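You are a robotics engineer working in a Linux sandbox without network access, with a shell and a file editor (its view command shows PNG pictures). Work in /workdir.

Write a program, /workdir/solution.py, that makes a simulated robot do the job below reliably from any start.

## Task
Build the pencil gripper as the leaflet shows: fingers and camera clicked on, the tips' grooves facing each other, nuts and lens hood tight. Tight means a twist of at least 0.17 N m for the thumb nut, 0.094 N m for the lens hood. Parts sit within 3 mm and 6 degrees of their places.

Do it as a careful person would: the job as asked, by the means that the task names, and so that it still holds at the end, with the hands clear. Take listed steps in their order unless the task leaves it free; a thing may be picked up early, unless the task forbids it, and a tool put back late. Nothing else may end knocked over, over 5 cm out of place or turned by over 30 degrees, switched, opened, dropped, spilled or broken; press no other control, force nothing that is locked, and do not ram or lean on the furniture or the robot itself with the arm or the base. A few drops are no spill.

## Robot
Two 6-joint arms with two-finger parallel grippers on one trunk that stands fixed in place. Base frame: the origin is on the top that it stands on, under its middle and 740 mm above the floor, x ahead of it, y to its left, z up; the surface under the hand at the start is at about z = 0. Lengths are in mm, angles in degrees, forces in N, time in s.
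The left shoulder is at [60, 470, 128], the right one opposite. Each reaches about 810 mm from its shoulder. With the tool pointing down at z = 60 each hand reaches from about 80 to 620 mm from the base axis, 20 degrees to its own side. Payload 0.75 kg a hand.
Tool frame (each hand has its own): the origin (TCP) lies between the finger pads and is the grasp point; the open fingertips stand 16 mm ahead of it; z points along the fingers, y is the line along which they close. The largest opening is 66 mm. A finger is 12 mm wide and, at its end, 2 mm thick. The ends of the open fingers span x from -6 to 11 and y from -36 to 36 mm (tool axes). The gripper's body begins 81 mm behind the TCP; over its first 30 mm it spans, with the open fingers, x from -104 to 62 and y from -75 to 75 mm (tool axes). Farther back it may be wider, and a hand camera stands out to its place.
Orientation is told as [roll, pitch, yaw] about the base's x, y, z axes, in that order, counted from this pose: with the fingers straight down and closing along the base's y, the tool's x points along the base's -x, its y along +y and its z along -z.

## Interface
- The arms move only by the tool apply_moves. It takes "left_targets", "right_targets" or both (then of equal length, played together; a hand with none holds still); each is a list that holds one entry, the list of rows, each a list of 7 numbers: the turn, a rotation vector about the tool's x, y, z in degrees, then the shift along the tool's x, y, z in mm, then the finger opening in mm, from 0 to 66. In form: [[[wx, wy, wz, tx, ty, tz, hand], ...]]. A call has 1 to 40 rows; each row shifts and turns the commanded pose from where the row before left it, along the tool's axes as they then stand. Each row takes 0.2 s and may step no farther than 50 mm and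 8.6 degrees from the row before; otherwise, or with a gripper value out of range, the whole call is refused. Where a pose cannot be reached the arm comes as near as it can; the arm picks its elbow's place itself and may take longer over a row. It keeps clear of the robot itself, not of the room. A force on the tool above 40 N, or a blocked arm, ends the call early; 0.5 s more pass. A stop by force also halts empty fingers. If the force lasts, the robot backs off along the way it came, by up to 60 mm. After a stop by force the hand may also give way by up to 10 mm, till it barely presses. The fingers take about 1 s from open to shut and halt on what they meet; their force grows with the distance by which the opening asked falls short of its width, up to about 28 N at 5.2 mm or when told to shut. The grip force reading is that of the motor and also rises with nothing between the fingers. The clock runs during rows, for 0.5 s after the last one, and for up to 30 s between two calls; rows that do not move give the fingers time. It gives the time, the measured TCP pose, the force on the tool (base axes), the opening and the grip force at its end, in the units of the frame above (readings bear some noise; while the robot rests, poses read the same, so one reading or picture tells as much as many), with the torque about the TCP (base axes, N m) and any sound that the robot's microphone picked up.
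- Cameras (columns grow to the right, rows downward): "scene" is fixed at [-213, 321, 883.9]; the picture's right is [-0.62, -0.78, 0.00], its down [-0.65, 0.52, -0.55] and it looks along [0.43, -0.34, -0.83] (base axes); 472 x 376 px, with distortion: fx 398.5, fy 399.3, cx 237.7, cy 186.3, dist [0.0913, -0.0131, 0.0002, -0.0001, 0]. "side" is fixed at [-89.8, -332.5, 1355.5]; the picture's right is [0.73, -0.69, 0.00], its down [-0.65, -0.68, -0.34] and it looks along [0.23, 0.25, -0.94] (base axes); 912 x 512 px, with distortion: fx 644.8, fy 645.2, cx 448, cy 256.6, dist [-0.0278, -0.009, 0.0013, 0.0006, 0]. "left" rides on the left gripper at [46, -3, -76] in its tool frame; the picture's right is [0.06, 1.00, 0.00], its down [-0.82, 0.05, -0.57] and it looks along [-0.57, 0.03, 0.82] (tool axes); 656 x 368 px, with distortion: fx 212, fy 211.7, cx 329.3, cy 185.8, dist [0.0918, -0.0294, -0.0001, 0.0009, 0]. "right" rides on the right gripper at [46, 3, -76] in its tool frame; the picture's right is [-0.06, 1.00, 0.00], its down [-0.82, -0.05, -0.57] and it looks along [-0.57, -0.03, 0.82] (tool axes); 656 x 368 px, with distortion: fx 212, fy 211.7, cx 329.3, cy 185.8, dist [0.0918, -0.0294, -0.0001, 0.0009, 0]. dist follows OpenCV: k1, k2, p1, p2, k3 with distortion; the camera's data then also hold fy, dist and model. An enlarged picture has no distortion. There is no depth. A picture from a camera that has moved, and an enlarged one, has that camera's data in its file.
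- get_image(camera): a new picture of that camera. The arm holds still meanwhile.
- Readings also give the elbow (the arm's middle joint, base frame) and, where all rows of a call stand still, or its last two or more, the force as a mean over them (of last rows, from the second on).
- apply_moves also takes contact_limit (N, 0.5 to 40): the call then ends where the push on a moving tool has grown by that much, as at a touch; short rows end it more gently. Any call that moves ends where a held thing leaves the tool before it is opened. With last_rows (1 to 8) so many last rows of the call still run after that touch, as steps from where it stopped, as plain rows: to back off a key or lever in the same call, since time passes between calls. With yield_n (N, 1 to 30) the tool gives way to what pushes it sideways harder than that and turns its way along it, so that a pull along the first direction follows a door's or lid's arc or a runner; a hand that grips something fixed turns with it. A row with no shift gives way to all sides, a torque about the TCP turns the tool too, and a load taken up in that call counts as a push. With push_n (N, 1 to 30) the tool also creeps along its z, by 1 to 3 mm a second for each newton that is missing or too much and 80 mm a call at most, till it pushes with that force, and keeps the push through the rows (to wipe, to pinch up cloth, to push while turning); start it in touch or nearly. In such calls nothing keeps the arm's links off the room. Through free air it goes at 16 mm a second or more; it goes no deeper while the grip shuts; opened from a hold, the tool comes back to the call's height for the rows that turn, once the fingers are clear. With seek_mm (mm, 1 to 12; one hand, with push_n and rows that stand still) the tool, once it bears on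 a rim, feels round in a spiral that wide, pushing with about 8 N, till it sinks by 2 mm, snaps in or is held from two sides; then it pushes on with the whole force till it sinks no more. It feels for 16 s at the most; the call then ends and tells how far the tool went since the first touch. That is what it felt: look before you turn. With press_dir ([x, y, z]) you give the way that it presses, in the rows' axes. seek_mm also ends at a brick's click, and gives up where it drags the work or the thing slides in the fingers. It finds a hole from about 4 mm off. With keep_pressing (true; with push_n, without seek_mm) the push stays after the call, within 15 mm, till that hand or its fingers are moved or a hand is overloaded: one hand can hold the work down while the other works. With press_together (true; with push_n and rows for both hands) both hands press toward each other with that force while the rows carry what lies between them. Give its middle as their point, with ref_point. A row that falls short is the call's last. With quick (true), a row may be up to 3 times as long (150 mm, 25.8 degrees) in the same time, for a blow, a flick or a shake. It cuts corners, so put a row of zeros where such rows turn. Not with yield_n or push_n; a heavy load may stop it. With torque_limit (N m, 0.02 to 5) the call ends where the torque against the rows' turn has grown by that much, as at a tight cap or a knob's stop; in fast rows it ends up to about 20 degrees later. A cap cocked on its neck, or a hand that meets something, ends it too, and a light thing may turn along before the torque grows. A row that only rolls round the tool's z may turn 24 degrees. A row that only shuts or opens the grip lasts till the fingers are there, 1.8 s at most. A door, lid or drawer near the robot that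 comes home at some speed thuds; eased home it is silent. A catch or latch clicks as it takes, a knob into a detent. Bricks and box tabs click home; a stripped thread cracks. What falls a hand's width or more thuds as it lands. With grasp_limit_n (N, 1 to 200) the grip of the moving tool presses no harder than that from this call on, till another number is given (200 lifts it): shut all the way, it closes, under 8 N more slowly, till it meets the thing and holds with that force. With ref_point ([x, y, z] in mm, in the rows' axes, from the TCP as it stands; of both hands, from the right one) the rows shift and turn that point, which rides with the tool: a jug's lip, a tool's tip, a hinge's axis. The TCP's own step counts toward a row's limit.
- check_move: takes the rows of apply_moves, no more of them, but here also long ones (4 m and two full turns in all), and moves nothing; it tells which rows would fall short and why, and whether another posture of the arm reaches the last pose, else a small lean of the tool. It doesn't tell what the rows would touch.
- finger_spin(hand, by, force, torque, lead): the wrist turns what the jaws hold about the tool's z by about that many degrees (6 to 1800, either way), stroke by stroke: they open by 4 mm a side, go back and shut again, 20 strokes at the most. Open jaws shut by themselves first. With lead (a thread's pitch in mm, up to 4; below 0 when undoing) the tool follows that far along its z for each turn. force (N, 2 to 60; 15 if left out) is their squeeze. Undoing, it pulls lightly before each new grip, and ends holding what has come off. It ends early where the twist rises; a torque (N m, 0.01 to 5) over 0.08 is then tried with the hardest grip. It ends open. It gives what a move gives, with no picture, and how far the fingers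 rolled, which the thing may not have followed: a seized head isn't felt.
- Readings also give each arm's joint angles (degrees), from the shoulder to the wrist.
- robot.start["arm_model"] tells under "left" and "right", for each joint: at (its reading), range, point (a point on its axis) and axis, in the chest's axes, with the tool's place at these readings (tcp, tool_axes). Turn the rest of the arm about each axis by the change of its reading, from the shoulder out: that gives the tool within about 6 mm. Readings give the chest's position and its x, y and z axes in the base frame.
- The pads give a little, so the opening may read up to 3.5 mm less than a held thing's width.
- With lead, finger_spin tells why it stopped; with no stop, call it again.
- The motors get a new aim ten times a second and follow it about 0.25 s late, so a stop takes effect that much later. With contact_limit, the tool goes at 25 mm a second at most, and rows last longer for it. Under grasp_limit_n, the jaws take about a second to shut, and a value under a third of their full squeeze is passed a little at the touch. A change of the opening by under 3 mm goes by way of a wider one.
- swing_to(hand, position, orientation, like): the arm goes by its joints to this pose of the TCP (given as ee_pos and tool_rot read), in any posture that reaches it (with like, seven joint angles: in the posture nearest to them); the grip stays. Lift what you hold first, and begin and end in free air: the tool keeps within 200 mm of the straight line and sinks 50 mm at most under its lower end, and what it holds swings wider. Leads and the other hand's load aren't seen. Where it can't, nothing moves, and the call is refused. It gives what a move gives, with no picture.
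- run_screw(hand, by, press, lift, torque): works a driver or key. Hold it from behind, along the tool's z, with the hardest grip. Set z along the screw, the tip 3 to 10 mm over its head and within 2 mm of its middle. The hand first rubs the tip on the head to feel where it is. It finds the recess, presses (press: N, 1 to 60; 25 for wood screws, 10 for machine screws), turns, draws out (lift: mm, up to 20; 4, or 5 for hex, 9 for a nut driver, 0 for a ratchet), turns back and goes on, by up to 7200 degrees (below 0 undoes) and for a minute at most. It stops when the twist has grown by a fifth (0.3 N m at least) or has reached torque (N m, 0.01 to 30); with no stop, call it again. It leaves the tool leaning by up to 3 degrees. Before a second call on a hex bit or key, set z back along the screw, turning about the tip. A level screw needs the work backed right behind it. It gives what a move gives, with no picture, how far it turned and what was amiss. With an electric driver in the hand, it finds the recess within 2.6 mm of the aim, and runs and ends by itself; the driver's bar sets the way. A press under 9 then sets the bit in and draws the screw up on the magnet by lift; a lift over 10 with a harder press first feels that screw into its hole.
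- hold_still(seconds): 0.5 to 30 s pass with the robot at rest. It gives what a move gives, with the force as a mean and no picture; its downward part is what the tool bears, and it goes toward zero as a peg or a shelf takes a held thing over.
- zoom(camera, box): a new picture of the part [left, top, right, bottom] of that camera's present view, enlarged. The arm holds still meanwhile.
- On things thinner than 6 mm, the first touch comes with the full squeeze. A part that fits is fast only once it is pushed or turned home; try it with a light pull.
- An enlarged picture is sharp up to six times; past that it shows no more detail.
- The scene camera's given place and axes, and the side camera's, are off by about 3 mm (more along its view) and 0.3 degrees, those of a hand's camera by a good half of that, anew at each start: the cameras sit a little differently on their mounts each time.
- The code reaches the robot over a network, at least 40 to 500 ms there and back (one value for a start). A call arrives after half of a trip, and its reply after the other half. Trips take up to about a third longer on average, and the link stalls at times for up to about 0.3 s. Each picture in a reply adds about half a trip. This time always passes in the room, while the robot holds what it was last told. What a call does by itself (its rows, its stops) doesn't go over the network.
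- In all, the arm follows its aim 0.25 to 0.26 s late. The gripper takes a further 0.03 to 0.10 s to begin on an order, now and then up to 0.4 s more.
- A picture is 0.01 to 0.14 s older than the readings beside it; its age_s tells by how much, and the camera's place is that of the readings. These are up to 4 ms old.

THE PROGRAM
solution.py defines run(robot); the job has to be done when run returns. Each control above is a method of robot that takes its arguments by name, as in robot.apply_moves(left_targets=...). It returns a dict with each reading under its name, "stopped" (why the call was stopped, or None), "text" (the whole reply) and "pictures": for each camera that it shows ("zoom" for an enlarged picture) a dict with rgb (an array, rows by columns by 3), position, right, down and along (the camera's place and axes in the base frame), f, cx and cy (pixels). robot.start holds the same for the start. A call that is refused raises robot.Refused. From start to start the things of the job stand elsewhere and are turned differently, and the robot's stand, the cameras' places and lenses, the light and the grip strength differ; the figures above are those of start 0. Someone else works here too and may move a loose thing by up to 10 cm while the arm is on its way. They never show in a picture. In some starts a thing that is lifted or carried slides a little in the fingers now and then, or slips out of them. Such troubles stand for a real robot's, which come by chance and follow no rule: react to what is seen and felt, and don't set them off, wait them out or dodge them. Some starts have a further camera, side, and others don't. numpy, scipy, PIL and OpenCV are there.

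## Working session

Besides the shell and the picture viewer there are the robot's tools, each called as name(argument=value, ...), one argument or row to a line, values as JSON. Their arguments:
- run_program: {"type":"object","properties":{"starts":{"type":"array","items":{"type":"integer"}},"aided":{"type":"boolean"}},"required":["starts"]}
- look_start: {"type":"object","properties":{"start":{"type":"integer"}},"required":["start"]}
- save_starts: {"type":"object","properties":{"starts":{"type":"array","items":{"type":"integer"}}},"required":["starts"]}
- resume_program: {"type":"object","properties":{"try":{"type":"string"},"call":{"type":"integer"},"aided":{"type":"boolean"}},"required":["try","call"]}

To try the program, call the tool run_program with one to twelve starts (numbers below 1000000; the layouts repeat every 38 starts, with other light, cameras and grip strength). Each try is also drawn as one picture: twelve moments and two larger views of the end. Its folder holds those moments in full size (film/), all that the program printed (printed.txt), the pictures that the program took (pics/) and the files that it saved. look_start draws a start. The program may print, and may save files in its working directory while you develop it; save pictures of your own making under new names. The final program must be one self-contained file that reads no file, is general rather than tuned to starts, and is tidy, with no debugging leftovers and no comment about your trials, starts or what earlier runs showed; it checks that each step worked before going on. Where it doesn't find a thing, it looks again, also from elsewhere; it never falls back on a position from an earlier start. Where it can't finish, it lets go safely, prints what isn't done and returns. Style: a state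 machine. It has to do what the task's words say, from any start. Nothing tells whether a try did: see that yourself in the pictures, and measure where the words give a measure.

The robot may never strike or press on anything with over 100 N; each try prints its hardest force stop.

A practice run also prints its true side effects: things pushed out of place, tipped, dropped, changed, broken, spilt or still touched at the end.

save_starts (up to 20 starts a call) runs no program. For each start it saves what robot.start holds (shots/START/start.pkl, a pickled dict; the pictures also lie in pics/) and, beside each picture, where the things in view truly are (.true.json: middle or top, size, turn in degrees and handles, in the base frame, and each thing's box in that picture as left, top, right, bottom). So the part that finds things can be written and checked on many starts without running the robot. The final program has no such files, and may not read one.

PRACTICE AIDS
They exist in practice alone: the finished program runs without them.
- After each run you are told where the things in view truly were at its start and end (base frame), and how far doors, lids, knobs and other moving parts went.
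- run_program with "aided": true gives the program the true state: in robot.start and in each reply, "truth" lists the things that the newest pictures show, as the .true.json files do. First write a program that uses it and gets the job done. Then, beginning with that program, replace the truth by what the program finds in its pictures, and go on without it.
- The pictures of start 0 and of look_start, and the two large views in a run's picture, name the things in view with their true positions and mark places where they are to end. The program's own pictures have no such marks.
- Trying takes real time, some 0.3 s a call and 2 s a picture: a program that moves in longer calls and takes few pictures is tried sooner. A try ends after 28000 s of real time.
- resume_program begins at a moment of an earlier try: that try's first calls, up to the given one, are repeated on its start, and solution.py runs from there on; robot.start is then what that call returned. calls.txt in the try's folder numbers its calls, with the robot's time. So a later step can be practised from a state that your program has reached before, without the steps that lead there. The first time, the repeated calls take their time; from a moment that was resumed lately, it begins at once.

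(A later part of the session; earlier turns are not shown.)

```bash
cd /workdir/dev && sed -n 330,650p p_job.py
```

```text
        self.sight(15)
        return self.rethink if self.has_slid() else self.carry

    def rethink(self):
        """Plans anew with the part as it now sits in the hand."""
        part = self.errand.part
        return self.carry if self.plan([part], Hold(inv(part.local), self.errand.hold.width, 0)) else self.lay_aside

    def carry(self):
        if self.errand.put is None:
            return self.lay_aside
        if self.errand.spot is None:
            self.travel(self.errand.arm, self.target(self.step.hover))
            self.sight_seat(45)
        else:
            self.travel(self.errand.arm, self.target(20))
            self.sight(15)
        return self.rethink if self.has_slid() else self.align if self.errand.spot is None else self.set_down

    def set_down(self):
        errand = self.errand
        arm, part = errand.arm, errand.part
        if not (arm.move(self.target(3), 6) and arm.move(self.target(-2), 3, rest=3, free=False)):
            raise Trouble('the way down to the table was stopped')
        shift = part.middle() - carry(self.place(), part.kind.centre)
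        arm.grip(errand.put.opening)
        part.put_down(None, at(*shift[:2]) @ self.place(), on_table(self.place(), 1.5, 3))
        self.rise(arm, 45)
        return self.choose

    def lay_aside(self):
        """Lowers a part whose pose in the hand is unknown or of no use onto a free place, leaning so that it
        rather comes to lie upright, and lets it lie as it will."""
        arm, part, terrain = self.errand.arm, self.errand.part, terrain_of(self.cell)
        roll = max((0, 35, -35), key=lambda roll: (DOWN[:3, :3] @ rot((roll * DEG, 0, 0)) @ part.local[:3, 2])[2] - abs(roll) / 90)
        tool = DOWN @ pose(turn=rot((roll * DEG, 0, 0)))
        depth = -min(carry(tool @ part.local, part.kind.shape.corners())[:, 2].min() + 2, carry(tool, hand_points(WIDEST))[:, 2].min() - 3)
        for place in free_places(terrain, part.kind.radius + 25):
            low = at(*place, depth) @ tool
            if strain(arm, low) < 1 and terrain.clearance(carry(low, hand_points(WIDEST)), 12) > 0:
                self.travel(arm, raised(low, part.kind.radius + 15), room=part.kind.radius)
                arm.move(low, 4, free=False, contact_limit=9)
                break
        arm.grip(arm.width + 16)
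        self.forget(part)
        self.refuted = []
        self.rise(arm, 45)
        return self.choose

    # ---- mounting it

    def align(self):
        arm, step = self.errand.arm, self.step
        tolerance = (step.play, step.play, 2.5, 1.0, 1.0, 0.45 if step.kind.radius > 30 else 1.0)
        if not arm.move(self.target(step.entry + 6), 5):
            raise Trouble('a move was stopped')
        for attempt in range(4):
            goal = self.target(step.entry - 0.5)
            if not arm.settle(goal, carry(goal @ self.errand.part.local, step.lead), tolerance, 5.5) and attempt:
                break
            self.sight_seat(12)
        arm.dip(self.height() - step.entry + 3)
        if self.height() > step.entry - 1:
            arm.dip(3)
        return self.insert

    def lower(self, height):
        if not self.errand.arm.move(self.target(height), 4, rest=3, free=False) and not self.holding():
            raise Trouble(f'the {self.step.kind.name} has left the hand')

    def insert(self):
        """Lowers the part till it bears; where it catches on the way, it is wiggled."""
        step, stalls = self.step, 0
        while self.height() > step.bears + (2.5 if stalls else 1.2):
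            before = self.height()
            self.lower(max(before - 8, step.bears - 4 - 2 * stalls))
            if before - self.height() < 0.4:
                stalls += 1
                if stalls > 3:
                    raise Trouble(f'the {step.kind.name} does not go in')
                self.wiggle(1.0 + stalls)
        return self.press

    def wiggle(self, radius):
        """Circles the command while the part bears lightly on what stops it."""
        arm, centre = self.errand.arm, self.target(self.height() - 3)
        angles = np.linspace(0, 4 * np.pi, 17)
        path = [arm.joints_for(pose(radius * np.sin(t / 4) * np.array([np.cos(t), np.sin(t), 0])) @ centre) for t in angles]
        arm.follow([q for q in path if q is not None] or [arm.joints], rest=3, free=False)

    def press(self):
        """Presses the part home, and one that clicks harder and harder till it does."""
        step = self.step
        for depth in (5, 8, 11, 14, 17):
            self.lower(self.height() - depth)
            self.fastened = step.clicks and self.cell.link.clicks > self.clicks
            if self.fastened or not step.clicks:
                return self.start_thread if step.kind.threaded else self.centre if step.kind in SLIDING else self.release
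        raise Trouble(f'the {step.kind.name} does not click')

    def centre(self):
        """Pressing may have moved the jaws along their guide; the held part leads them back to the middle."""
        arm, part = self.errand.arm, self.errand.part
        start = (inv(self.base.pose()) @ part.pose())[0, 3]
        goal = about(self.base.pose(), at(x=self.step.seat[0, 3] - start)) @ arm.pose()
        arm.settle(goal, part.middle(), (0.9, 0.9, 2, 2, 2, 2), tries=5, free=False)
        moved = ((inv(self.base.pose()) @ part.pose())[0, 3] - start) * self.step.seat[0, 0]
        for step, other in self.mounted.items():
            other.local = other.local @ (at(x=moved) if step.kind in SLIDING else at(yaw=-moved / PITCH_RADIUS / DEG * (step.kind is PINION)))
        return self.release

    def screwing_pose(self):
        """The tool on the thread's axis, turned as it is now."""
        arm = self.errand.arm
        return at(*self.seat()[:3, 3], yaw_of(arm.pose() @ DOWN)) @ at(z=self.step.kind.grips[0][2] + 12) @ DOWN

    def roll_range(self):
        """From where to where the last joint may turn with the open fingers clear, in the sense that tightens."""
        arm, terrain, tool = self.errand.arm, terrain_of(self.cell), self.screwing_pose()
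        here, points = arm.joints[5], hand_points(self.errand.hold.width + 8)
        for margin in (4, 1):
            ends = []
            for way in (-arm.sign, arm.sign):
                angle = here
                while abs(angle + 5 * way) < 160 and terrain.clearance(carry(tool @ at(yaw=arm.sign * (angle + 5 * way - here)), points), margin) > -1:
                    angle += 5 * way
                ends.append(angle)
            if abs(ends[1] - ends[0]) >= 45:
                break
        return ends

    def regrip(self, angle):
        """Opens, turns back to this angle, makes up for any drift of the hand, and shuts again."""
        arm, width = self.errand.arm, self.errand.hold.width
        arm.play([], width + 8, rest=3)
        arm.roll(angle, 22)
        goal = self.screwing_pose()
        if arm.settle(goal, carry(goal, (0, 0, 12)), (1.1, 1.1, 2.0, 2, 2, 10), tries=5):
            arm.grip(width + 8)
        arm.play([], 0, rest=3)
        if arm.width < width - 4.5:
            raise Trouble(f'the fingers missed the {self.step.kind.name}')

    def start_thread(self):
        arm = self.errand.arm
        self.strokes, self.idle_twists, self.turned = self.roll_range(), [], 0.0
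        arm.grip(0)
        arm.roll(self.strokes[1], 10, torque_limit=0.08)
        if not self.holding():
            raise Trouble(f'the {self.step.kind.name} has left the hand')
        arm.grip(self.errand.hold.width + 8)
        self.leave_in_seat()
        self.on_thread = True
        return self.run_down

    def run_down(self):
        """Turns the part stroke by stroke till the twist rises."""
        arm, (first, last) = self.errand.arm, self.strokes
        while self.turned < 12 * 360:
            self.regrip(first)
            self.turned += max(abs(last - first), 20)
            if not arm.roll(last, 10, torque_limit=0.08):
                return self.tighten
            self.idle_twists.append(arm.twist)
        self.on_thread = False
        raise Trouble(f'the {self.step.kind.name} does not come tight')

    def tighten(self):
        """Turns on in small steps till the twist is well over what is asked, or as high as the fingers can give."""
        arm, (first, last), tight = self.errand.arm, self.strokes, self.step.kind.tight
        friction, stroke = np.clip(np.median(self.idle_twists or [0.05]), 0, 0.15), min(75, abs(last - first))
        for _ in range(4):
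            self.regrip(first)
            twists = [0.0, 0.0]
            for angle in np.linspace(first, first + arm.sign * stroke, int(stroke / 3) + 2)[1:]:
                arm.roll(angle, 4)
                twists.append(arm.twist - friction)
                self.fastened = np.mean(twists[-3:]) > 1.2 * tight + 0.035
                if self.fastened:
                    return self.release
            if np.mean(twists[-5:]) < 0.4 * tight:
                return self.run_down
        self.fastened = np.mean(twists[-5:]) > tight
        if not self.fastened:
            raise Trouble(f'the fingers slip on the {self.step.kind.name}')
        return self.release

    def leave_in_seat(self):
        self.errand.part.put_down(self.base, inv(self.base.pose()) @ self.seat(), SEATED + self.step.free)

    def release(self):
        self.errand.arm.grip(self.errand.put.opening)
        self.leave_in_seat()
        self.rise(self.errand.arm, 45)
        return self.verify

    # ---- checking it

    def examine(self, arm, step, part, yaws):
        """Looks at a part on the base, from here (None) or with the hand turned so, till it shows in its seat.
        Tells whether it does; None if it doesn't show at all."""
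        expected, astray = part.local, None
        for yaw in yaws:
            if yaw is None or self.watch(arm, part.middle(), 190, yaw=yaw, oblique=20):
                picture = arm.eye.aim(part.corners(), 20)
                arm.eye.see(picture, self.base, 0.5)
                fit = arm.eye.refit(picture, part, [], ASTRAY)
                proved = proof(picture, part.shape().placed(fit.T), arm.eye.screen(picture, [part])) > PROVED
                if proved and arm.eye.see(picture, part, 0.5, fit) and part.local[2, 3] > step.seat[2, 3] - 4:
                    if (abs(twist_between(step.seat, part.local)) < step.slack * (1 + 0.05 * self.troubles)).all():
                        return True
                    astray = part.local
                part.put(self.base, expected, SEATED + step.free)
        if astray is not None:
            part.put(self.base, astray, spread(2, 3))
        return None if astray is None else False

    def unseat(self, part, shown):
        """Makes a loose part of one that is not fast in its seat."""
        if shown is None:
            self.forget(part)
        else:
            part.put_down(None, part.pose(), spread(2, 3), propped=True)
            part.score = SURE

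    def verify(self):
        arm, part, step = self.errand.arm, self.errand.part, self.step
        self.travel(arm, arm.pose(), WIDEST)
        seated = self.examine(arm, step, part, (None, 0, 70 * arm.sign))
        if self.fastened or seated and not step.fastens:
            self.mounted[step] = part
            self.begin_step()
            return self.choose
        if self.on_thread and seated is not None:
            return self.return_to_thread
        self.on_thread = False
        self.unseat(part, seated)
        self.errand = None
        raise Trouble(f'the {step.kind.name} is not fast in its seat')

    def inspect(self):
        """After a part would not go in, looks whether what lies open to view of the loosely mounted parts still sits right."""
        self.suspect, terrain = False, terrain_of(self.cell)
        for step, part in list(self.mounted.items())[::-1]:
            if not step.fastens and (terrain.gaps(part.corners(), 1) > -1.5).mean() > 0.25:
                arm = self.nearest_arm(part.middle())
                if self.examine(arm, step, part, (0, 70 * arm.sign)) is False:
                    del self.mounted[step]
                    self.unseat(part, False)
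                    break
        return self.choose

    # ---- trouble and the end

    def recover(self, trouble):
        print(trouble)
        self.troubles += 1
        if self.troubles > PATIENCE + 4:
            return self.let_go
        return self.choose if self.errand is None else self.back_off

    def back_off(self):
        """Lifts the hand clear. With the part still in it, it tries again, or by way of the table; else the part is looked for."""
        errand = self.errand
        arm, part = errand.arm, errand.part
        at_seat = errand.spot is None and errand.put is not None and self.near_base(part)
        if part.held and not self.fastened and self.holding():
            self.failures += 1
            self.rise(arm, np.clip(self.step.hover - self.height(), 10, 90) if at_seat else 15)
            if self.troubles > PATIENCE or self.failures % 4 == 0:
                return self.lay_aside
            if self.failures % 4 == 3 and at_seat:
                self.suspect = True
                self.shunned.append((arm, self.target(0)))
                return self.rethink
            return self.review
        if part.held and at_seat:
            self.suspect = not self.fastened
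            self.leave_in_seat()
        elif part.parent is not self.base and part in self.cell.things:
            self.forget(part)
        arm.grip(max(arm.opening or arm.width + 6, errand.hold.width + 5))
        self.rise(arm, 45)
        return self.verify if part.parent is self.base and part in self.cell.things and self.troubles <= PATIENCE else self.choose

    def near_base(self, part):
        return norm((part.middle() - self.base.middle())[:2]) < 100

    def return_to_thread(self):
        """Brings the open hand down round the part on its thread again."""
        arm = self.errand.arm
        tool = self.seat() @ self.errand.put.turn @ self.errand.hold.tool
        self.travel(arm, raised(tool, 45), self.errand.hold.width + 8)
        arm.move(self.screwing_pose(), 5)
        return self.run_down

    def finish(self):
        self.park(*self.cell.arms)
        return self.report

    def let_go(self):
        """The last resort: opens the hands and draws them up, as far as the robot will."""
        for arm in self.cell.arms:
            with contextlib.suppress(Trouble, self.cell.link.robot.Refused):
                arm.grip(arm.width + 12)
                self.rise(arm, 60)
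        return self.report

    def report(self):
        left = [step.kind.name for step in self.remaining()]
        print('not mounted: ' + ', '.join(left) if left else 'the gripper is built')


def run(robot):
    Job(robot).run()
```

```bash
cd /workdir/dev && cat p_sight.py p_frames.py
```

```text
from p_parts import *

# ---------------------------------------------------------------- looking

LENS, SIGHT, STRIP = np.array([46.6, 0, -75.9]), unit(np.array([-0.155, 0, 1])), (1320, 351)
PROVED, FOUND, CLEAR, SURE = 0.35, 0.45, 0.58, 0.7


class Thing(Frame):
    """A frame with the shape of its kind; while it stands as it came, its rest belongs to that.
    A loose thing that doesn't lie on the table alone is propped."""

    def __init__(self, estimate, kind, parent, local, doubt):
        super().__init__(estimate, parent, local, doubt)
        self.kind, self.resting, self.held, self.propped = kind, False, False, False
        self.score, self.relief = 0.0, None

    def shape(self):
        return self.kind.shape + self.kind.rest.shape if self.resting else self.kind.shape

    def put_down(self, parent, local, doubt, propped=False):
        self.held, self.propped = False, propped
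        self.put(parent, local, doubt)

    def corners(self):
        return carry(self.pose(), self.shape().corners())

    def middle(self):
        return carry(self.pose(), self.kind.centre)

    def holds(self, point, margin):
        """Whether the point lies over or under the thing, or within the margin of that."""
        return cv2.pointPolygonTest(cv2.convexHull(self.corners()[:, :2].astype(np.float32)), tuple(point[:2]), True) > -margin


# Each tint's brightness (as a logarithm), redness and blueness against the table's colour: mean and scatter.
TINTS = {'table': ((-0.2, 0.0, 0.0), (0.45, 0.08, 0.08)), 'white': ((0.25, 0.05, -0.08), (0.3, 0.1, 0.1)),
         'black': ((-1.8, 0.06, -0.08), (0.55, 0.17, 0.17)), 'grey': ((-0.6, 0.03, -0.01), (0.7, 0.1, 0.1)),
         'metal': ((-0.2, 0.04, -0.03), (0.9, 0.1, 0.1)), 'brass': ((-0.6, 0.5, -1.0), (0.95, 0.26, 0.22)),
         'wood': ((-0.3, 0.4, -0.62), (0.7, 0.17, 0.15)), 'red': ((-0.7, 1.55, -0.85), (0.7, 0.4, 0.25)),
         'orange': ((-0.4, 1.07, -1.1), (0.6, 0.2, 0.2)), 'blue': ((-0.65, -0.45, 1.0), (0.8, 0.15, 0.35)),
         'mint': ((-0.1, -0.9, -0.06), (0.6, 0.35, 0.15)), 'green': ((-1.2, -0.5, -0.55), (0.8, 0.4, 0.25))}


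def likeness(colours, tint):
    mean, scatter = TINTS[tint]
    return (1 / (1 + ((((colours - mean) / scatter) ** 2).sum(-1) / 5) ** 3)).astype(np.float32)


def trial_twists(picture, shape, T, doubt, step, period):
    """Twists that cover the doubt of the pose as far as shifts within the picture don't, step pixels apart;
    also the twist for a shift of a pixel and how far such shifts may go."""
    corners = shape.corners()[::max(1, len(shape.corners()) // 40)]
    slopes = np.stack([edge_slopes(picture, T, corners, np.tile(way, (len(corners), 1))) for way in np.eye(2)], 1)
    mean = slopes.mean(0)
    shifts = mean @ doubt @ mean.T
    per_pixel = doubt @ mean.T @ np.linalg.inv(shifts)
    values, axes = np.linalg.eigh(doubt - per_pixel @ mean @ doubt)
    rest = axes * np.sqrt(np.maximum(values, 0))
    _, sizes, ways = np.linalg.svd((slopes - mean).reshape(-1, 6) @ rest / np.sqrt(len(corners)), full_matrices=False)
    twists = np.zeros((1, 6))
    for size, way in zip(sizes[:2], ways):
        twist = rest @ way
        far = min(2.5, (period or 360) * DEG / 2 / max(abs(twist[5]), 1e-9))
        count = min(int(far * size / step + 0.5), 18)
        twists = (twists[:, None] + np.linspace(-far, far, 2 * count + 1)[:, None] * twist * (count > 0)).reshape(-1, 6)
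    return twists, per_pixel, 3 * np.sqrt(np.linalg.eigvalsh(shifts).max())


def locate(picture, shape, T, doubt, screen, period=360):
    """The best fit of a shape that is expected at T before the camera."""
    middle = pose((shape.corners().min(0) + shape.corners().max(0)) / 2)
    centred, A = shape.placed(inv(middle)), adjoint(inv(middle))
    size = norm(centred.corners()).max() * picture.f / norm((T @ middle)[:3, 3])
    shrink = int(np.clip(size / 35, 1, 4))
    twists, per_pixel, radius = trial_twists(picture, centred, T @ middle, A @ doubt @ A.T, 1.5 * shrink + 1, period)
    starts = [T]
    if radius > 6 or len(twists) > 1:
        found = []
        for twist in twists:
            trial = twisted(T @ middle, twist)
            for score, shift, _ in slide(picture, centred, trial, min(radius + 4, 260), screen, shrink):
                moved = twisted(T @ middle, twist + per_pixel @ shift)
                wanted = picture.project(trial[:3, 3]) + shift
                moved = shifted_in_view(picture, moved, wanted - picture.project(moved[:3, 3]))
                found.append((score - 0.03 * (norm(shift) / (radius + 4)) ** 2, moved @ inv(middle)))
        starts = [start for _, start in sorted(found, key=lambda each: -each[0])[:3]] or starts
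    spacing = np.clip(size / 25, 2.5, 6)
    fits = [refine(picture, shape, start, T, doubt, screen, 3 + 2 * shrink, spacing) for start in starts]
    return max(fits, key=lambda fit: fit.quality)


class Eye:
    """A hand's camera: takes enlarged pictures of things and lets the estimate learn from them."""

    def __init__(self, cell, arm):
        self.cell, self.name, self.arm, self.frame = cell, arm.side, arm, arm.camera
        self.data = cell.link.robot.start['pictures'][arm.side]
        self.plain, self.table = Picture(self.data), None

    def place(self, picture):
        """The pose of the camera of a picture that was just taken."""
        return self.frame.pose() @ picture.turn

    def pixels(self, points):
        """Where points of the base frame lie in the plain picture, lens and all."""
        seen = carry(inv(self.frame.pose()), points)
        rays = np.clip(seen[:, :2] / np.maximum(seen[:, 2:], 5), -1.6, 1.6)
        k, r2 = self.data['dist'], (rays ** 2).sum(1, keepdims=True)
        return rays * (1 + k[0] * r2 + k[1] * r2 ** 2) * self.plain.f + self.plain.centre

    def take(self, box=None):
        """A picture of the box, or the plain one."""
        if box is None:
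            data = self.cell.link.call('get_image', camera=self.name)['pictures'][self.name]
        else:
            data = self.cell.link.call('zoom', camera=self.name, box=[float(side) for side in box])['pictures']['zoom']
        picture = Picture(data)
        read = self.arm.read_pose(self.arm.joints) @ self.arm.mount
        picture.turn = pose(turn=read[:3, :3].T @ picture.read[:3, :3])
        self.arm.age()
        return picture

    def aim(self, points, margin, most=5.0):
        """An enlarged picture that holds the points with a margin in mm."""
        pixels, size = self.pixels(points), self.plain.size
        pad = margin * self.plain.f / norm(points - self.frame.pose()[:3, 3]).min() + 3
        low, high = np.clip(pixels.min(0) - pad, 0, size), np.clip(pixels.max(0) + pad, 0, size)
        half = size / 2 * np.clip(((high - low) / size).max(), 1 / most, 1)
        if half[0] > 0.36 * size[0]:
            return self.take()
        middle = np.clip((low + high) / 2, half, size - half)
        return self.take([*(middle - half), *(middle + half)])

    def panorama(self):
        """One sharp picture of the whole strip that the hand's camera sees clear of the fingers."""
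        (width, height), f = STRIP, 760.0
        along = SIGHT @ self.arm.mount[:3, :3]
        turn = rot(unit(np.cross((0, 0, 1), along)) * np.arccos(along[2]))
        rays = np.dstack([*np.meshgrid(np.arange(width) - width / 2 + 0.5, np.arange(height) - height / 2 + 0.5),
                          np.full((height, width), f)]) @ turn.T
        total, weights = 0, 0
        for left in (20, 206, 392):
            tile = self.take([left, 0, left + 244, 137])
            pixels = tile.project(rays @ tile.turn[:3, :3])
            weight = np.exp(np.minimum(pixels, tile.size - pixels).min(-1, keepdims=True).clip(-300, 60) / 8)
            total, weights = total + weight * tile.sample(pixels, tile.rgb), weights + weight
        picture = Picture(dict(rgb=(total / weights).astype(np.uint8), f=f, cx=width / 2, cy=height / 2, position=np.zeros(3),
                               right=turn[:, 0], down=turn[:, 1], along=turn[:, 2]))
        picture.turn = pose(turn=turn)
        return picture

    def screen(self, picture, but=()):
        """All that may hide a thing in the picture, in the camera's axes."""
        seen_from = inv(self.place(picture))
        shapes = [both_fingers(FINGER_END + FINGER_ROOT, self.arm.width).placed(seen_from @ self.arm.pose())]
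        for thing in self.cell.things:
            centre = carry(seen_from @ thing.pose(), thing.kind.centre)
            if thing not in but and centre[2] > 10 and picture.inside(picture.project(centre), -1.5 * thing.kind.radius * picture.f / centre[2]):
                shapes.append(thing.shape().placed(seen_from @ thing.pose()))
        return sum(shapes)

    def floor(self, picture, frame, centre, radius):
        """The least doubt of one sight, as the shapes are only known so well; most of it lies along the view."""
        ray = (inv(frame.pose()) @ self.frame.pose())[:3, 3] - centre
        doubt = spread(0.06 + 0.3 * norm(ray) / picture.f, 15 / radius)
        doubt[:3, :3] += np.outer(ray, ray) * (0.3 / radius) ** 2
        return adjoint(pose(centre)) @ doubt @ adjoint(pose(centre)).T

    def fit(self, picture, thing, turn=SAME, looser=0.0):
        T = inv(self.place(picture)) @ thing.pose() @ turn
        doubt = self.cell.estimate.doubt(self.frame, thing) + self.floor(picture, thing, thing.kind.centre, thing.kind.radius)
        A = adjoint(inv(turn))
        return locate(picture, thing.shape(), T, A @ (doubt + looser) @ A.T, self.screen(picture, [thing]), thing.kind.period)

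    def refit(self, picture, thing, guesses, wild_guesses=()):
        """The fit where the thing is expected, unless a guess (turn, doubt) fits clearly better; then the thing is
        turned and loosened to that. The wild guesses are tried only while no fit is clear."""
        best, choice = self.fit(picture, thing), None
        for rank, guess in enumerate([*guesses, *wild_guesses]):
            if rank < len(guesses) or best.quality < CLEAR:
                fit = self.fit(picture, thing, *guess)
                if fit.quality > max(best.quality + 0.05, FOUND) and fit.length > 0.5 * best.length:
                    best, choice = fit, guess
        if choice:
            A = adjoint(inv(choice[0]))
            thing.local = thing.local @ choice[0]
            thing.loosen(A @ choice[1] @ A.T)
        return best

    def accept(self, picture, frame, fit, centre, radius):
        floor = self.floor(picture, frame, centre, radius)
        self.cell.estimate.learn(self.frame, frame, picture.turn @ fit.T, fit.info, fit.pull, floor)

    def see(self, picture, thing, least=FOUND, fit=None):
        """Fits the thing to the picture and, if it shows there, learns from that."""
        fit = fit or self.fit(picture, thing)
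        shown = fit.quality >= least and fit.length >= 80
        if shown:
            self.accept(picture, thing, fit, thing.kind.centre, thing.kind.radius)
        return shown

    def colours(self, picture, rgb):
        """Brightness, redness and blueness of colours of the picture, against the table in it."""
        def against(values, table):
            shares = (values + 4.0) / (table + 4.0)
            (r, g, b), mean = np.moveaxis(shares, -1, 0), shares.mean(-1)
            return np.stack([np.log(mean), (r - g) / mean, (b - (r + g) / 2) / mean], -1)

        if picture.table is None:
            some = picture.rgb[::8, ::8].reshape(-1, 3)
            self.table = np.median(some, 0) if self.table is None else self.table
            bare = some[likeness(against(some, self.table), 'table') > 0.3]
            picture.table = np.median(bare, 0) if len(bare) > 0.1 * len(some) else self.table
        return against(rgb, picture.table)

    def rate(self, picture, shape, fit, screen, on_bare=True):
        """How well a fit bears out a thing: by its edges, by its tints, and by bare table round it."""
        seen = shape.placed(fit.T)
        corners = picture.project(seen.corners())
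        step = max(2.0, np.ptp(corners, axis=0).max() / 30)
        low, high = corners.min(0) - 3 * step, corners.max(0) + 3 * step
        grid = np.dstack(np.meshgrid(*(np.arange(a, b, step) for a, b in zip(low, high))))
        pixels = grid.reshape(-1, 2)
        depth, face = seen.cast(picture.rays(pixels))
        shown = picture.inside(pixels) & (screen.cast(picture.rays(pixels))[0] >= depth)
        body = (face >= 0).reshape(grid.shape[:2]).astype(np.uint8)
        around = (cv2.dilate(body, np.ones((7, 7))) > cv2.dilate(body, np.ones((3, 3)))).ravel() & shown
        colours = self.colours(picture, picture.sample(grid, picture.rgb).reshape(-1, 3))
        tints = sum(likeness(colours[shown & (face >= 0) & (seen.tints[face] == tint)], tint).sum() for tint in set(seen.tints))
        bare = likeness(colours[around], 'table').sum() / (around.sum() + 1) if on_bare else 1
        visible, needed = body.ravel()[shown].sum(), np.clip(50 / np.ptp(shape.corners(), axis=0).max(), 0.5, 0.9)
        return proof(picture, seen, screen) * min(1, 1.3 * tints / (visible + 1)) * min(1, 0.3 + bare) * min(1, visible / (body.sum() + 1) / needed) ** 2

    def in_view(self, picture, thing):
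        """The share of the thing that lies within the picture and before all else."""
        points = carry(inv(self.place(picture)) @ thing.pose(), thing.kind.shape.corners())
        pixels = picture.project(points)
        shown = picture.inside(pixels)
        return (shown & (self.screen(picture, [thing]).cast(picture.rays(pixels))[0] > points[:, 2])).mean() if shown.any() else 0.0

    def recognise(self, picture, thing, fit=None):
        """Like see, for a loose thing, with its tints taken into account. Tells its score."""
        fit = fit or self.fit(picture, thing)
        score = self.rate(picture, thing.shape(), fit, self.screen(picture, [thing]), not thing.propped)
        if score > FOUND:
            thing.score = max(thing.score, score)
            self.accept(picture, thing, fit, thing.kind.centre, thing.kind.radius)
        return score

    def see_fingers(self):
        """The fingers' outline tells how the camera sits on the hand."""
        arm, picture = self.arm, self.take([200, 95, 456, 239])
        T = inv(self.place(picture)) @ arm.pose()
        fit = locate(picture, both_fingers(FINGER_END, arm.width), T, self.cell.estimate.doubt(self.frame, arm.tool) + spread(0.1, 0.05),
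                     both_fingers(FINGER_ROOT, arm.width).placed(T))
        if fit.quality > 0.4:
            self.accept(picture, arm.tool, fit, np.zeros(3), 100)


def on_table(T, shift, turn):
    """The doubt of a thing on the table; how one that has tipped over rests is less sure."""
    tipped = lean_of(T) > 1
    return spread([shift, shift, 0.05 + tipped], [0.05 + 3 * tipped, 0.05 + 3 * tipped, turn], pose(turn=T[:3, :3].T))


def in_hand(part, shift, turn):
    """The doubt of a part that may have slid and turned between the finger pads."""
    return spread(np.array([1, 0.2, 1]) * shift, np.array([0.25, 1, 0.25]) * turn, inv(part.local) @ PADS)


def about(axes, turn):
    """The same turn, made about these axes."""
    return axes @ turn @ inv(axes)
from p_geom import *

# ---------------------------------------------------------------- what is known of all poses

class Estimate:
    """One Kalman filter over the errors of all frames: arms, cameras and things."""

    def __init__(self):
        self.frames, self.cov = [], np.zeros((0, 0))

    def add(self, frame):
        self.frames.append(frame)
        self.cov = np.pad(self.cov, (0, 6))
        return slice(len(self.cov) - 6, len(self.cov))

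    def slopes(self, viewer, frame):
        return adjoint(inv(frame.pose())) @ (frame.motion() - viewer.motion())

    def doubt(self, viewer, frame):
        H = self.slopes(viewer, frame)
        return H @ self.cov @ H.T

    def learn(self, viewer, frame, seen, info, pull, floor):
        """Takes in that the frame was seen at this pose from the viewer. floor is the least doubt of such a sight."""
        H, total = self.slopes(viewer, frame), np.zeros(len(self.cov))
        for _ in range(3):
            H = self.slopes(viewer, frame)
            miss = twist_between(inv(viewer.pose()) @ frame.pose(), seen) + H @ total
            gain = self.cov @ H.T @ np.linalg.inv(np.eye(6) + info @ (H @ self.cov @ H.T + floor))
            step = gain @ (info @ miss + pull) - total
            for each in self.frames:
                each.correct(step[each.slot])
            total += step
        self.cov = self.cov - gain @ info @ H @ self.cov
        self.cov = (self.cov + self.cov.T) / 2


class Frame:
    """A pose in the axes of a parent frame."""

    def __init__(self, estimate, parent, local, doubt):
        self.estimate, self.slot = estimate, estimate.add(self)
        self.put(parent, local, doubt)

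    def put(self, parent, local, doubt):
        self.parent, self.local = parent, local
        self.estimate.cov[self.slot] = self.estimate.cov[:, self.slot] = 0
        self.loosen(doubt)

    def loosen(self, doubt):
        self.estimate.cov[self.slot, self.slot] += doubt

    def pose(self):
        return self.local if self.parent is None else self.parent.pose() @ self.local

    def own_motion(self):
        return adjoint(self.pose())

    def motion(self):
        """The twist in the base axes that each error of the estimate gives this frame."""
        G = np.zeros((6, len(self.estimate.cov))) if self.parent is None else self.parent.motion()
        G[:, self.slot] += self.own_motion()
        return G

    def correct(self, twist):
        self.local = twisted(self.local, twist)
```

```bash
cd /workdir/dev && cat p_plan.py
```

```text
from p_find import *

# ---------------------------------------------------------------- planning

def lattice(low, high, step):
    axes = [np.linspace(a, b, int(np.ceil((b - a) / step)) + 1) for a, b in zip(low, high)]
    return np.stack(np.meshgrid(*axes, indexing='ij'), -1).reshape(-1, len(axes))


def finger_points():
    levels = np.array([(-70, -22, 27, 4, 32), (-52, -26, 31, 4, 34), (-44, -23, 28.5, 4, 34), (-38, -20, 24, 4, 32),
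                       (-30, -17.5, 17.5, 4, 23), (16, -1.5, 8.7, 0, 1.7)])
    points = []
    for z in np.r_[-70:-10:6, -10:17:2]:
        back, front, inner, outer = (np.interp(z, levels[:, 0], column) for column in levels.T[1:])
        points.append(lattice((back, inner, z), (front, outer, z), 5))
    return np.concatenate(points)


FINGER_POINTS = finger_points()
BODY_POINTS = np.concatenate([lattice(low, high, 7) for low, high in (
    ((-25, -77, -72), (25, 77, -72)), ((-110, -22, -94), (-25, 22, -94)), ((25, -22, -72), (62, 22, -72)),
    ((-115, -50, -135), (70, 50, -135)))])


@functools.lru_cache
def hand_points(opening):
    one = FINGER_POINTS + (0, opening / 2, 0)
    return np.concatenate([one, one * (1, -1, 1), BODY_POINTS])


class Terrain:
    """The height of what stands on each square millimetre of the table, grown sideways by several margins."""
    CORNER, SIZE, MARGINS = Ground.CORNER, Ground.SIZE, (1, 4, 12)

    def __init__(self, things, unknown):
        height = np.kron(unknown, np.ones((Ground.STEP,) * 2)).astype(np.float32)
        for thing in things:
            low, relief = self.relief(thing)
            first, last = np.clip([low - self.CORNER, low - self.CORNER + relief.shape], 0, self.SIZE)
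            skip = first - (low - self.CORNER)
            patch = height[first[0]:last[0], first[1]:last[1]]
            np.maximum(patch, relief[skip[0]:skip[0] + patch.shape[0], skip[1]:skip[1] + patch.shape[1]], out=patch)
        self.maps = {m: cv2.dilate(height, round_kernel(2 * m + 1)) for m in self.MARGINS}

    @staticmethod
    def relief(thing):
        T = thing.pose()
        if thing.relief is None or abs((T - thing.relief[0])[:3] * (60, 60, 60, 1)).max() > 0.5:
            shape, far = thing.shape().placed(T), 1e5
            low, high = np.floor(shape.corners().min(0)[:2]), np.ceil(shape.corners().max(0)[:2])
            above = pose((*low, far)) @ np.diag([1.0, -1, -1, 1])
            depth = shape.placed(inv(above)).cast(lattice((0, 0), high - low, 1) * (1, -1) / far)[0]
            thing.relief = T, low.astype(int), np.maximum(far - depth, 0).reshape((high - low).astype(int) + 1)
        return thing.relief[1:]

    def gaps(self, points, margin):
        """How high the points are above what lies within the margin of them."""
        x, y = ((points[:, k] + (0.5 - self.CORNER[k])).astype(int) for k in (0, 1))
        return points[:, 2] - self.maps[margin].take(x * self.SIZE[1] + y, mode='clip')

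    def clearance(self, points, margin):
        return self.gaps(points, margin).min()

    def bears(self, kind, T, slack):
        """Whether a thing at T neither floats over what is there nor sinks into it."""
        corners = carry(T, kind.shape.corners())
        return self.clearance(corners, 12) < slack and np.percentile(self.gaps(corners, 1), 60) > -slack and corners[:, 2].min() > -slack


def comfortable(q, spare=0):
    """Within the joints' range, not at full stretch, nor with the upper arm leaning far back, where the room is unknown."""
    return ((q > JOINT_RANGE[0] + spare) & (q < JOINT_RANGE[1] - spare)).all(-1) & (q[..., 2] > 22) & (q[..., 1] > -14)


def strain(arm, T):
    """How ill a pose, or each of many, suits an arm; infinite where it lies beyond it."""
    q, wrist = arm.solve(T), T[..., :3, 3] - HAND * T[..., :3, 2] - arm.shoulder[:3, 3]
    cost = np.maximum(0, norm(wrist) - 555) / 20 + np.maximum(0, 200 - norm(wrist[..., :2])) / 20 + 0.1 * (q[..., 5] / 170) ** 2
    return np.where(comfortable(q, 3.5), cost, np.inf)


def joints_near(arm, T):
    """Joints that bring the tool's point to T's, with the hand leaning to or from the shoulder as far as that takes."""
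    out = (T[:3, 3] - arm.shoulder[:3, 3]) * (1, 1, 0)
    across = unit(np.cross(out, (0, 0, 1))) * (1 if norm(out) > 380 else -1)
    for lean in range(0, 60, 2):
        q = arm.solve(pose(T[:3, 3], rot(across * lean * DEG) @ T[:3, :3]))
        if comfortable(q):
            return q
    return None


def raised(T, height):
    return pose((0, 0, height)) @ T


def upright_leg(arm, T, rise, up=np.array([0, 0, 1])):
    """Joint angles along the way straight up from T, without T itself."""
    leg = [joints_near(arm, pose(dz * up) @ T) for dz in np.linspace(0, rise, int(abs(rise) / 8) + 2)[1:]]
    if any(q is None for q in leg):
        raise Trouble('a pose is out of reach')
    return leg


def route(arm, goal, terrain, points, gap, slope):
    """Legs of joint angles that lead up, across and down to the joints of the goal. On the way across, the points
    keep the gap to what lies under them and no more, as far as that slope allows; high things are gone round."""
    start = arm.joints
    first, last = arm.pose_at(start), arm.pose_at(goal)
    way = last[:3, 3] - first[:3, 3]
    shares = np.linspace(0, 1, int(max(norm(way) / 15, abs(goal - start).max() / 6)) + 2)
    across = [arm.pose_at(start + t * (goal - start)) for t in shares]
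    aside, inward = unit(np.cross(way, (0, 0, 1))), unit((arm.shoulder - last)[:3, 3] * (1, 1, 0))
    bulges = [np.zeros(3)] + [size * side for size in (50, 100) for side in (aside, -aside, inward)]
    for margin in Terrain.MARGINS[::-1]:
        options = []
        for bulge in bulges:
            poses = [pose(bulge * min(1, 3 * t, 3 - 3 * t)) @ T for t, T in zip(shares, across)]
            needs = np.array([T[2, 3] + gap - terrain.clearance(carry(T, points), margin) for T in poses])
            needs[[0, -1]] = np.maximum(needs[[0, -1]], (first[2, 3], last[2, 3]))
            along = np.r_[0, np.cumsum(norm(np.diff([T[:2, 3] for T in poses], axis=0)) + 1)]
            heights = (needs - slope * np.maximum(abs(along[:, None] - along) - 20, 0)).max(1)
            for rise in (0, 15, 40, 80):
                options.append(((heights[1:] + rise) @ np.diff(along) + 200 * (heights.max() + rise),
                                [raised(T, height + rise - T[2, 3]) for T, height in zip(poses, heights)]))
        for _, poses in sorted(options, key=lambda option: option[0]):
            level = list(itertools.takewhile(lambda q: q is not None, (joints_near(arm, T) for T in poses)))
            if len(level) == len(poses) and all(terrain.clearance(carry(arm.pose_at(q), points), margin) > gap - 4 for q in level):
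                up, down = (upright_leg(arm, T, arm.pose_at(q)[2, 3] - T[2, 3]) for T, q in ((first, level[0]), (last, level[-1])))
                return [leg for leg in ([start, *up], level, [*down[::-1], goal]) if np.ptp(leg, axis=0).max() > 0.05]
    raise Trouble('no clear way was found')


def viewpoint(arm, spot, distance, terrain, yaw=0, lowest=0.0, oblique=0.0):
    """The tool's pose for a view of the spot that is as nearly so oblique as the arm can make it, if any."""
    options, points = [], hand_points(WIDEST)
    for lean, tilt in lattice((-42, -30), (42, 30), 6):
        T = at(yaw=yaw) @ pose(turn=rot((tilt * DEG, 0, 0))) @ DOWN @ pitched(lean)
        slant = np.arccos(-T[2, :3] @ SIGHT) / DEG
        options.append((((slant - oblique) / 15) ** 2 + (tilt / 15) ** 2 + (lean / 100) ** 2, pose(spot - carry(T, LENS + distance * SIGHT)) @ T))
    least, best = np.inf, None
    for cost, T in sorted(options, key=lambda option: option[0]):
        if cost < least and T[2, 3] >= lowest:
            cost += strain(arm, T)
            if cost < least and terrain.clearance(carry(T, points), 12) > 25:
                least, best = cost, T
    return best


class Hold:
    """A way to hold a part: the tool's pose in the part's axes, the part's width there, and how ill it serves."""

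    def __init__(self, tool, width, cost, rough=False):
        self.tool, self.width, self.cost, self.rough = tool, width, cost, rough
        self.straight = not rough and lean_of(tool) < 3 and tool[2, 2] < 0 and norm(carry(tool, (0, 0, 12))[:2]) < 2.5


def holds(kind):
    axes = {'x': at(yaw=90), 'y': SAME, 'z': pose(turn=rot((90 * DEG, 0, 0)))}
    fine, coarse = (*range(-170, -30, 10), -45, *range(-32, 33, 8), 45, *range(40, 181, 10)), range(-180, 180, 15)
    for rank, (*point, axis, width) in enumerate([*kind.grips, *kind.rough]):
        rough = rank >= len(kind.grips)
        for flip, pitch in itertools.product((0, 180) if kind.period == 360 or axis == 'z' else (0,), coarse if rough else fine):
            ends = pose((0 if kind.threaded and not pitch else -3, 0, -11 - 3.5 * abs(np.sin(pitch * DEG))))
            yield Hold(pose(point) @ axes[axis] @ at(yaw=flip) @ DOWN @ pitched(pitch) @ ends, width, 3 if rough else 0.5 * rank, rough)


class Stance:
    """A hand at a part: how ill it serves, the turn of the part's symmetry that it uses, and the fingers' opening."""

    def __init__(self, cost, turn=SAME, opening=None):
        self.cost, self.turn, self.opening = cost, turn, opening


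class Errand:
    """An arm takes a part and brings it to its seat, or to a spot on the table where it can be taken better.
    With no stance to put it down in, it is just laid aside."""

    def __init__(self, cost, arm, part, hold, take, spot, put):
        self.cost, self.arm, self.part, self.hold, self.take, self.spot, self.put = cost, arm, part, hold, take, spot, put

    def grasp_pose(self):
        return self.part.pose() @ self.take.turn @ self.hold.tool


# The gaps beside the part, the margins round the fingers, and how ill those serve.
PICKING = ((7, 12, 0), (5, 4, 0.4), (4, 1, 1.5), (2.5, 1, 3))
PLACING = ((4, 4, 0), (3, 1, 0.7), (1.5, 1, 2))
RELAY_COST = 3.0


class Planner:
    """Finds the least ill ways to move a part, which may be in a hand already. Shunned tool poses cost more."""

    def __init__(self, cell, shunned, part, hold=None):
        self.arms, self.kind, self.shunned, self.part = cell.arms, part.kind, shunned, part
        self.terrain, self.holds = terrain_of(cell, part), [*holds(part.kind), *([hold] if hold else [])]
        self.tools = np.array([each.tool for each in self.holds])
        if hold:
            self.takes = {(arm, hold): Stance(0) for arm in self.arms if arm.tool is part.parent}
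        else:
            self.takes = self.stances(part.pose(), part.kind.likes, 20, PICKING, keep_near=0.5)

    def stances(self, T, turns, rise, gaps, sink=0.0, keep_near=0.0):
        """For each arm and hold, the best way to have it on the part at T, and to rise from there.
        The finger ends may meet things over the last sink mm."""
        found, tools = {}, T @ np.array(turns)[:, None] @ self.tools
        turn, hold = np.nonzero((tools[..., 2, 2] < -0.6) & (abs(tools[..., 2, 1]) < (0.7 if self.part.propped else 0.25)))
        tools = tools[turn, hold]
        for arm in self.arms:
            costs = (lean_of(tools) / 20 + np.maximum(strain(arm, tools), strain(arm, raised(tools, rise)))
                     + keep_near * (1 - nearness(raised(tools, 45), arm.pose()))
                     + sum(5 * nearness(tools, other) for who, other in self.shunned if who is arm))
            for i, (gap, margin, extra) in itertools.product(np.argsort(costs)[:np.isfinite(costs).sum()], gaps):
                key, opening = (arm, self.holds[hold[i]]), min(self.holds[hold[i]].width + 2 * gap, WIDEST)
                if key not in found or costs[i] + extra < found[key].cost:
                    if self.terrain.clearance(carry(tools[i], hand_points(opening)), margin) > 0.3 - sink:
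                        found[key] = Stance(costs[i] + extra, turns[turn[i]], opening)
        return found

    def spots(self, room):
        """For one free place after the other, the ways in which the part can be laid there."""
        kind, upright = self.kind, any(hold.straight for _, hold in self.takes) and self.part.pose()[2, 2] > 0.9
        lays = [at()] * (kind is not BOARD) + [lay for lay in kind.lays if not upright and lay[2, 2] < 0.9]
        for place in free_places(self.terrain, 0.8 * kind.radius + room):
            spots = [at(*place, 0, yaw) @ at(*-carry(lay, kind.centre)[:2]) @ lay
                     for lay in lays for yaw in range(0, 360 if lean_of(lay) > 1 else kind.period or 1, 30)]
            spots = [T for T in spots if self.terrain.clearance(carry(T, lattice(kind.low - 6, kind.high + 6, 12)) * (1, 1, 0), 12) >= 0]
            yield [(T, self.stances(T, kind.likes, 20, PICKING)) for T in spots]

    def best(self, *options):
        """The least ill errand. Each option tells, for an arm and a hold, the cost of the way on, its first spot and the stance there."""
        errands = [Errand(hold.cost + take.cost + ways[arm, hold][0], arm, self.part, hold, take, *ways[arm, hold][1:])
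                   for ways in options for (arm, hold), take in self.takes.items() if (arm, hold) in ways]
        return min(errands, key=lambda errand: errand.cost, default=None)

    def to_seat(self, step, seat, detour):
        """The way to the seat, by spots on the table if need be; such a detour is worth so much."""
        direct = {(arm, hold): (put.cost + max(0, lean_of(hold.tool) - 34) / 2, None, put)
                  for (arm, hold), put in self.stances(seat, self.kind.turns, step.entry + 6, PLACING, step.sink).items()
                  if hold.straight or not (hold.rough or self.kind.threaded)}
        if not self.takes or not direct:
            return None
        enough = (RELAY_COST + 0.7 + min(way[0] for way in direct.values())
                  + min(take.cost + hold.cost for (_, hold), take in self.takes.items()))
        at_once = {key: (cost + detour, *way) for key, (cost, *way) in direct.items()}
        relayed, known, more, none = {}, [], self.spots(0), (np.inf,)
            errand = self.best(at_once, relayed)
            if errand and errand.cost < enough + 0.4 * tried ** 2:
                break
            known += next(more, [])
            for spot, stances in 3 * known:
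                rest = RELAY_COST + min((stance.cost + key[1].cost + min(direct.get(key, none)[0], relayed.get(key, none)[0])
                                         for key, stance in stances.items()), default=np.inf)
                for key, stance in stances.items():
                    if stance.cost + rest < relayed.get(key, none)[0]:
                        relayed[key] = stance.cost + rest, spot, stance
        return self.best(at_once, relayed) or self.best(dict.fromkeys(self.takes, (100, None, None)))

    def out_of_the_way(self):
        for spots in itertools.islice(self.spots(25), 6 * bool(self.takes)):
            errand = self.best(*({key: (put.cost - 3 * spot[2, 2], spot, put) for key, put in puts.items()} for spot, puts in spots))
            if errand:
                return errand
        return None


def free_places(terrain, radius):
    """Places on the table with so much room round them, the handiest first."""
    taken, patch = [], np.concatenate([ring(disc(2 * share * radius), 0) for share in (0.2, 0.6, 1)])
    for place in sorted(lattice((90, -350), (440, 350), 25), key=lambda place: norm((place - (170, 0)) * (0.6, 1))):
        if terrain.clearance(patch + (*place, 0), 12) >= 0 and all(norm(place - other) > 30 for other in taken):
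            taken.append(place)
            yield place


def nearness(A, B):
    """One for the same pose, fading as the two differ."""
    angle = np.arccos(np.clip(((A[..., :3, :3] * B[:3, :3]).sum((-2, -1)) - 1) / 2, -1, 1))
    return np.exp(-(norm(A[..., :3, 3] - B[:3, 3]) / 30) ** 2 - (angle / (20 * DEG)) ** 2)


def terrain_of(cell, without=None, known_only=False):
    things = [thing for thing in cell.things if thing is not without and not thing.held]
    return Terrain(things, cell.ground.height * (not known_only))
```

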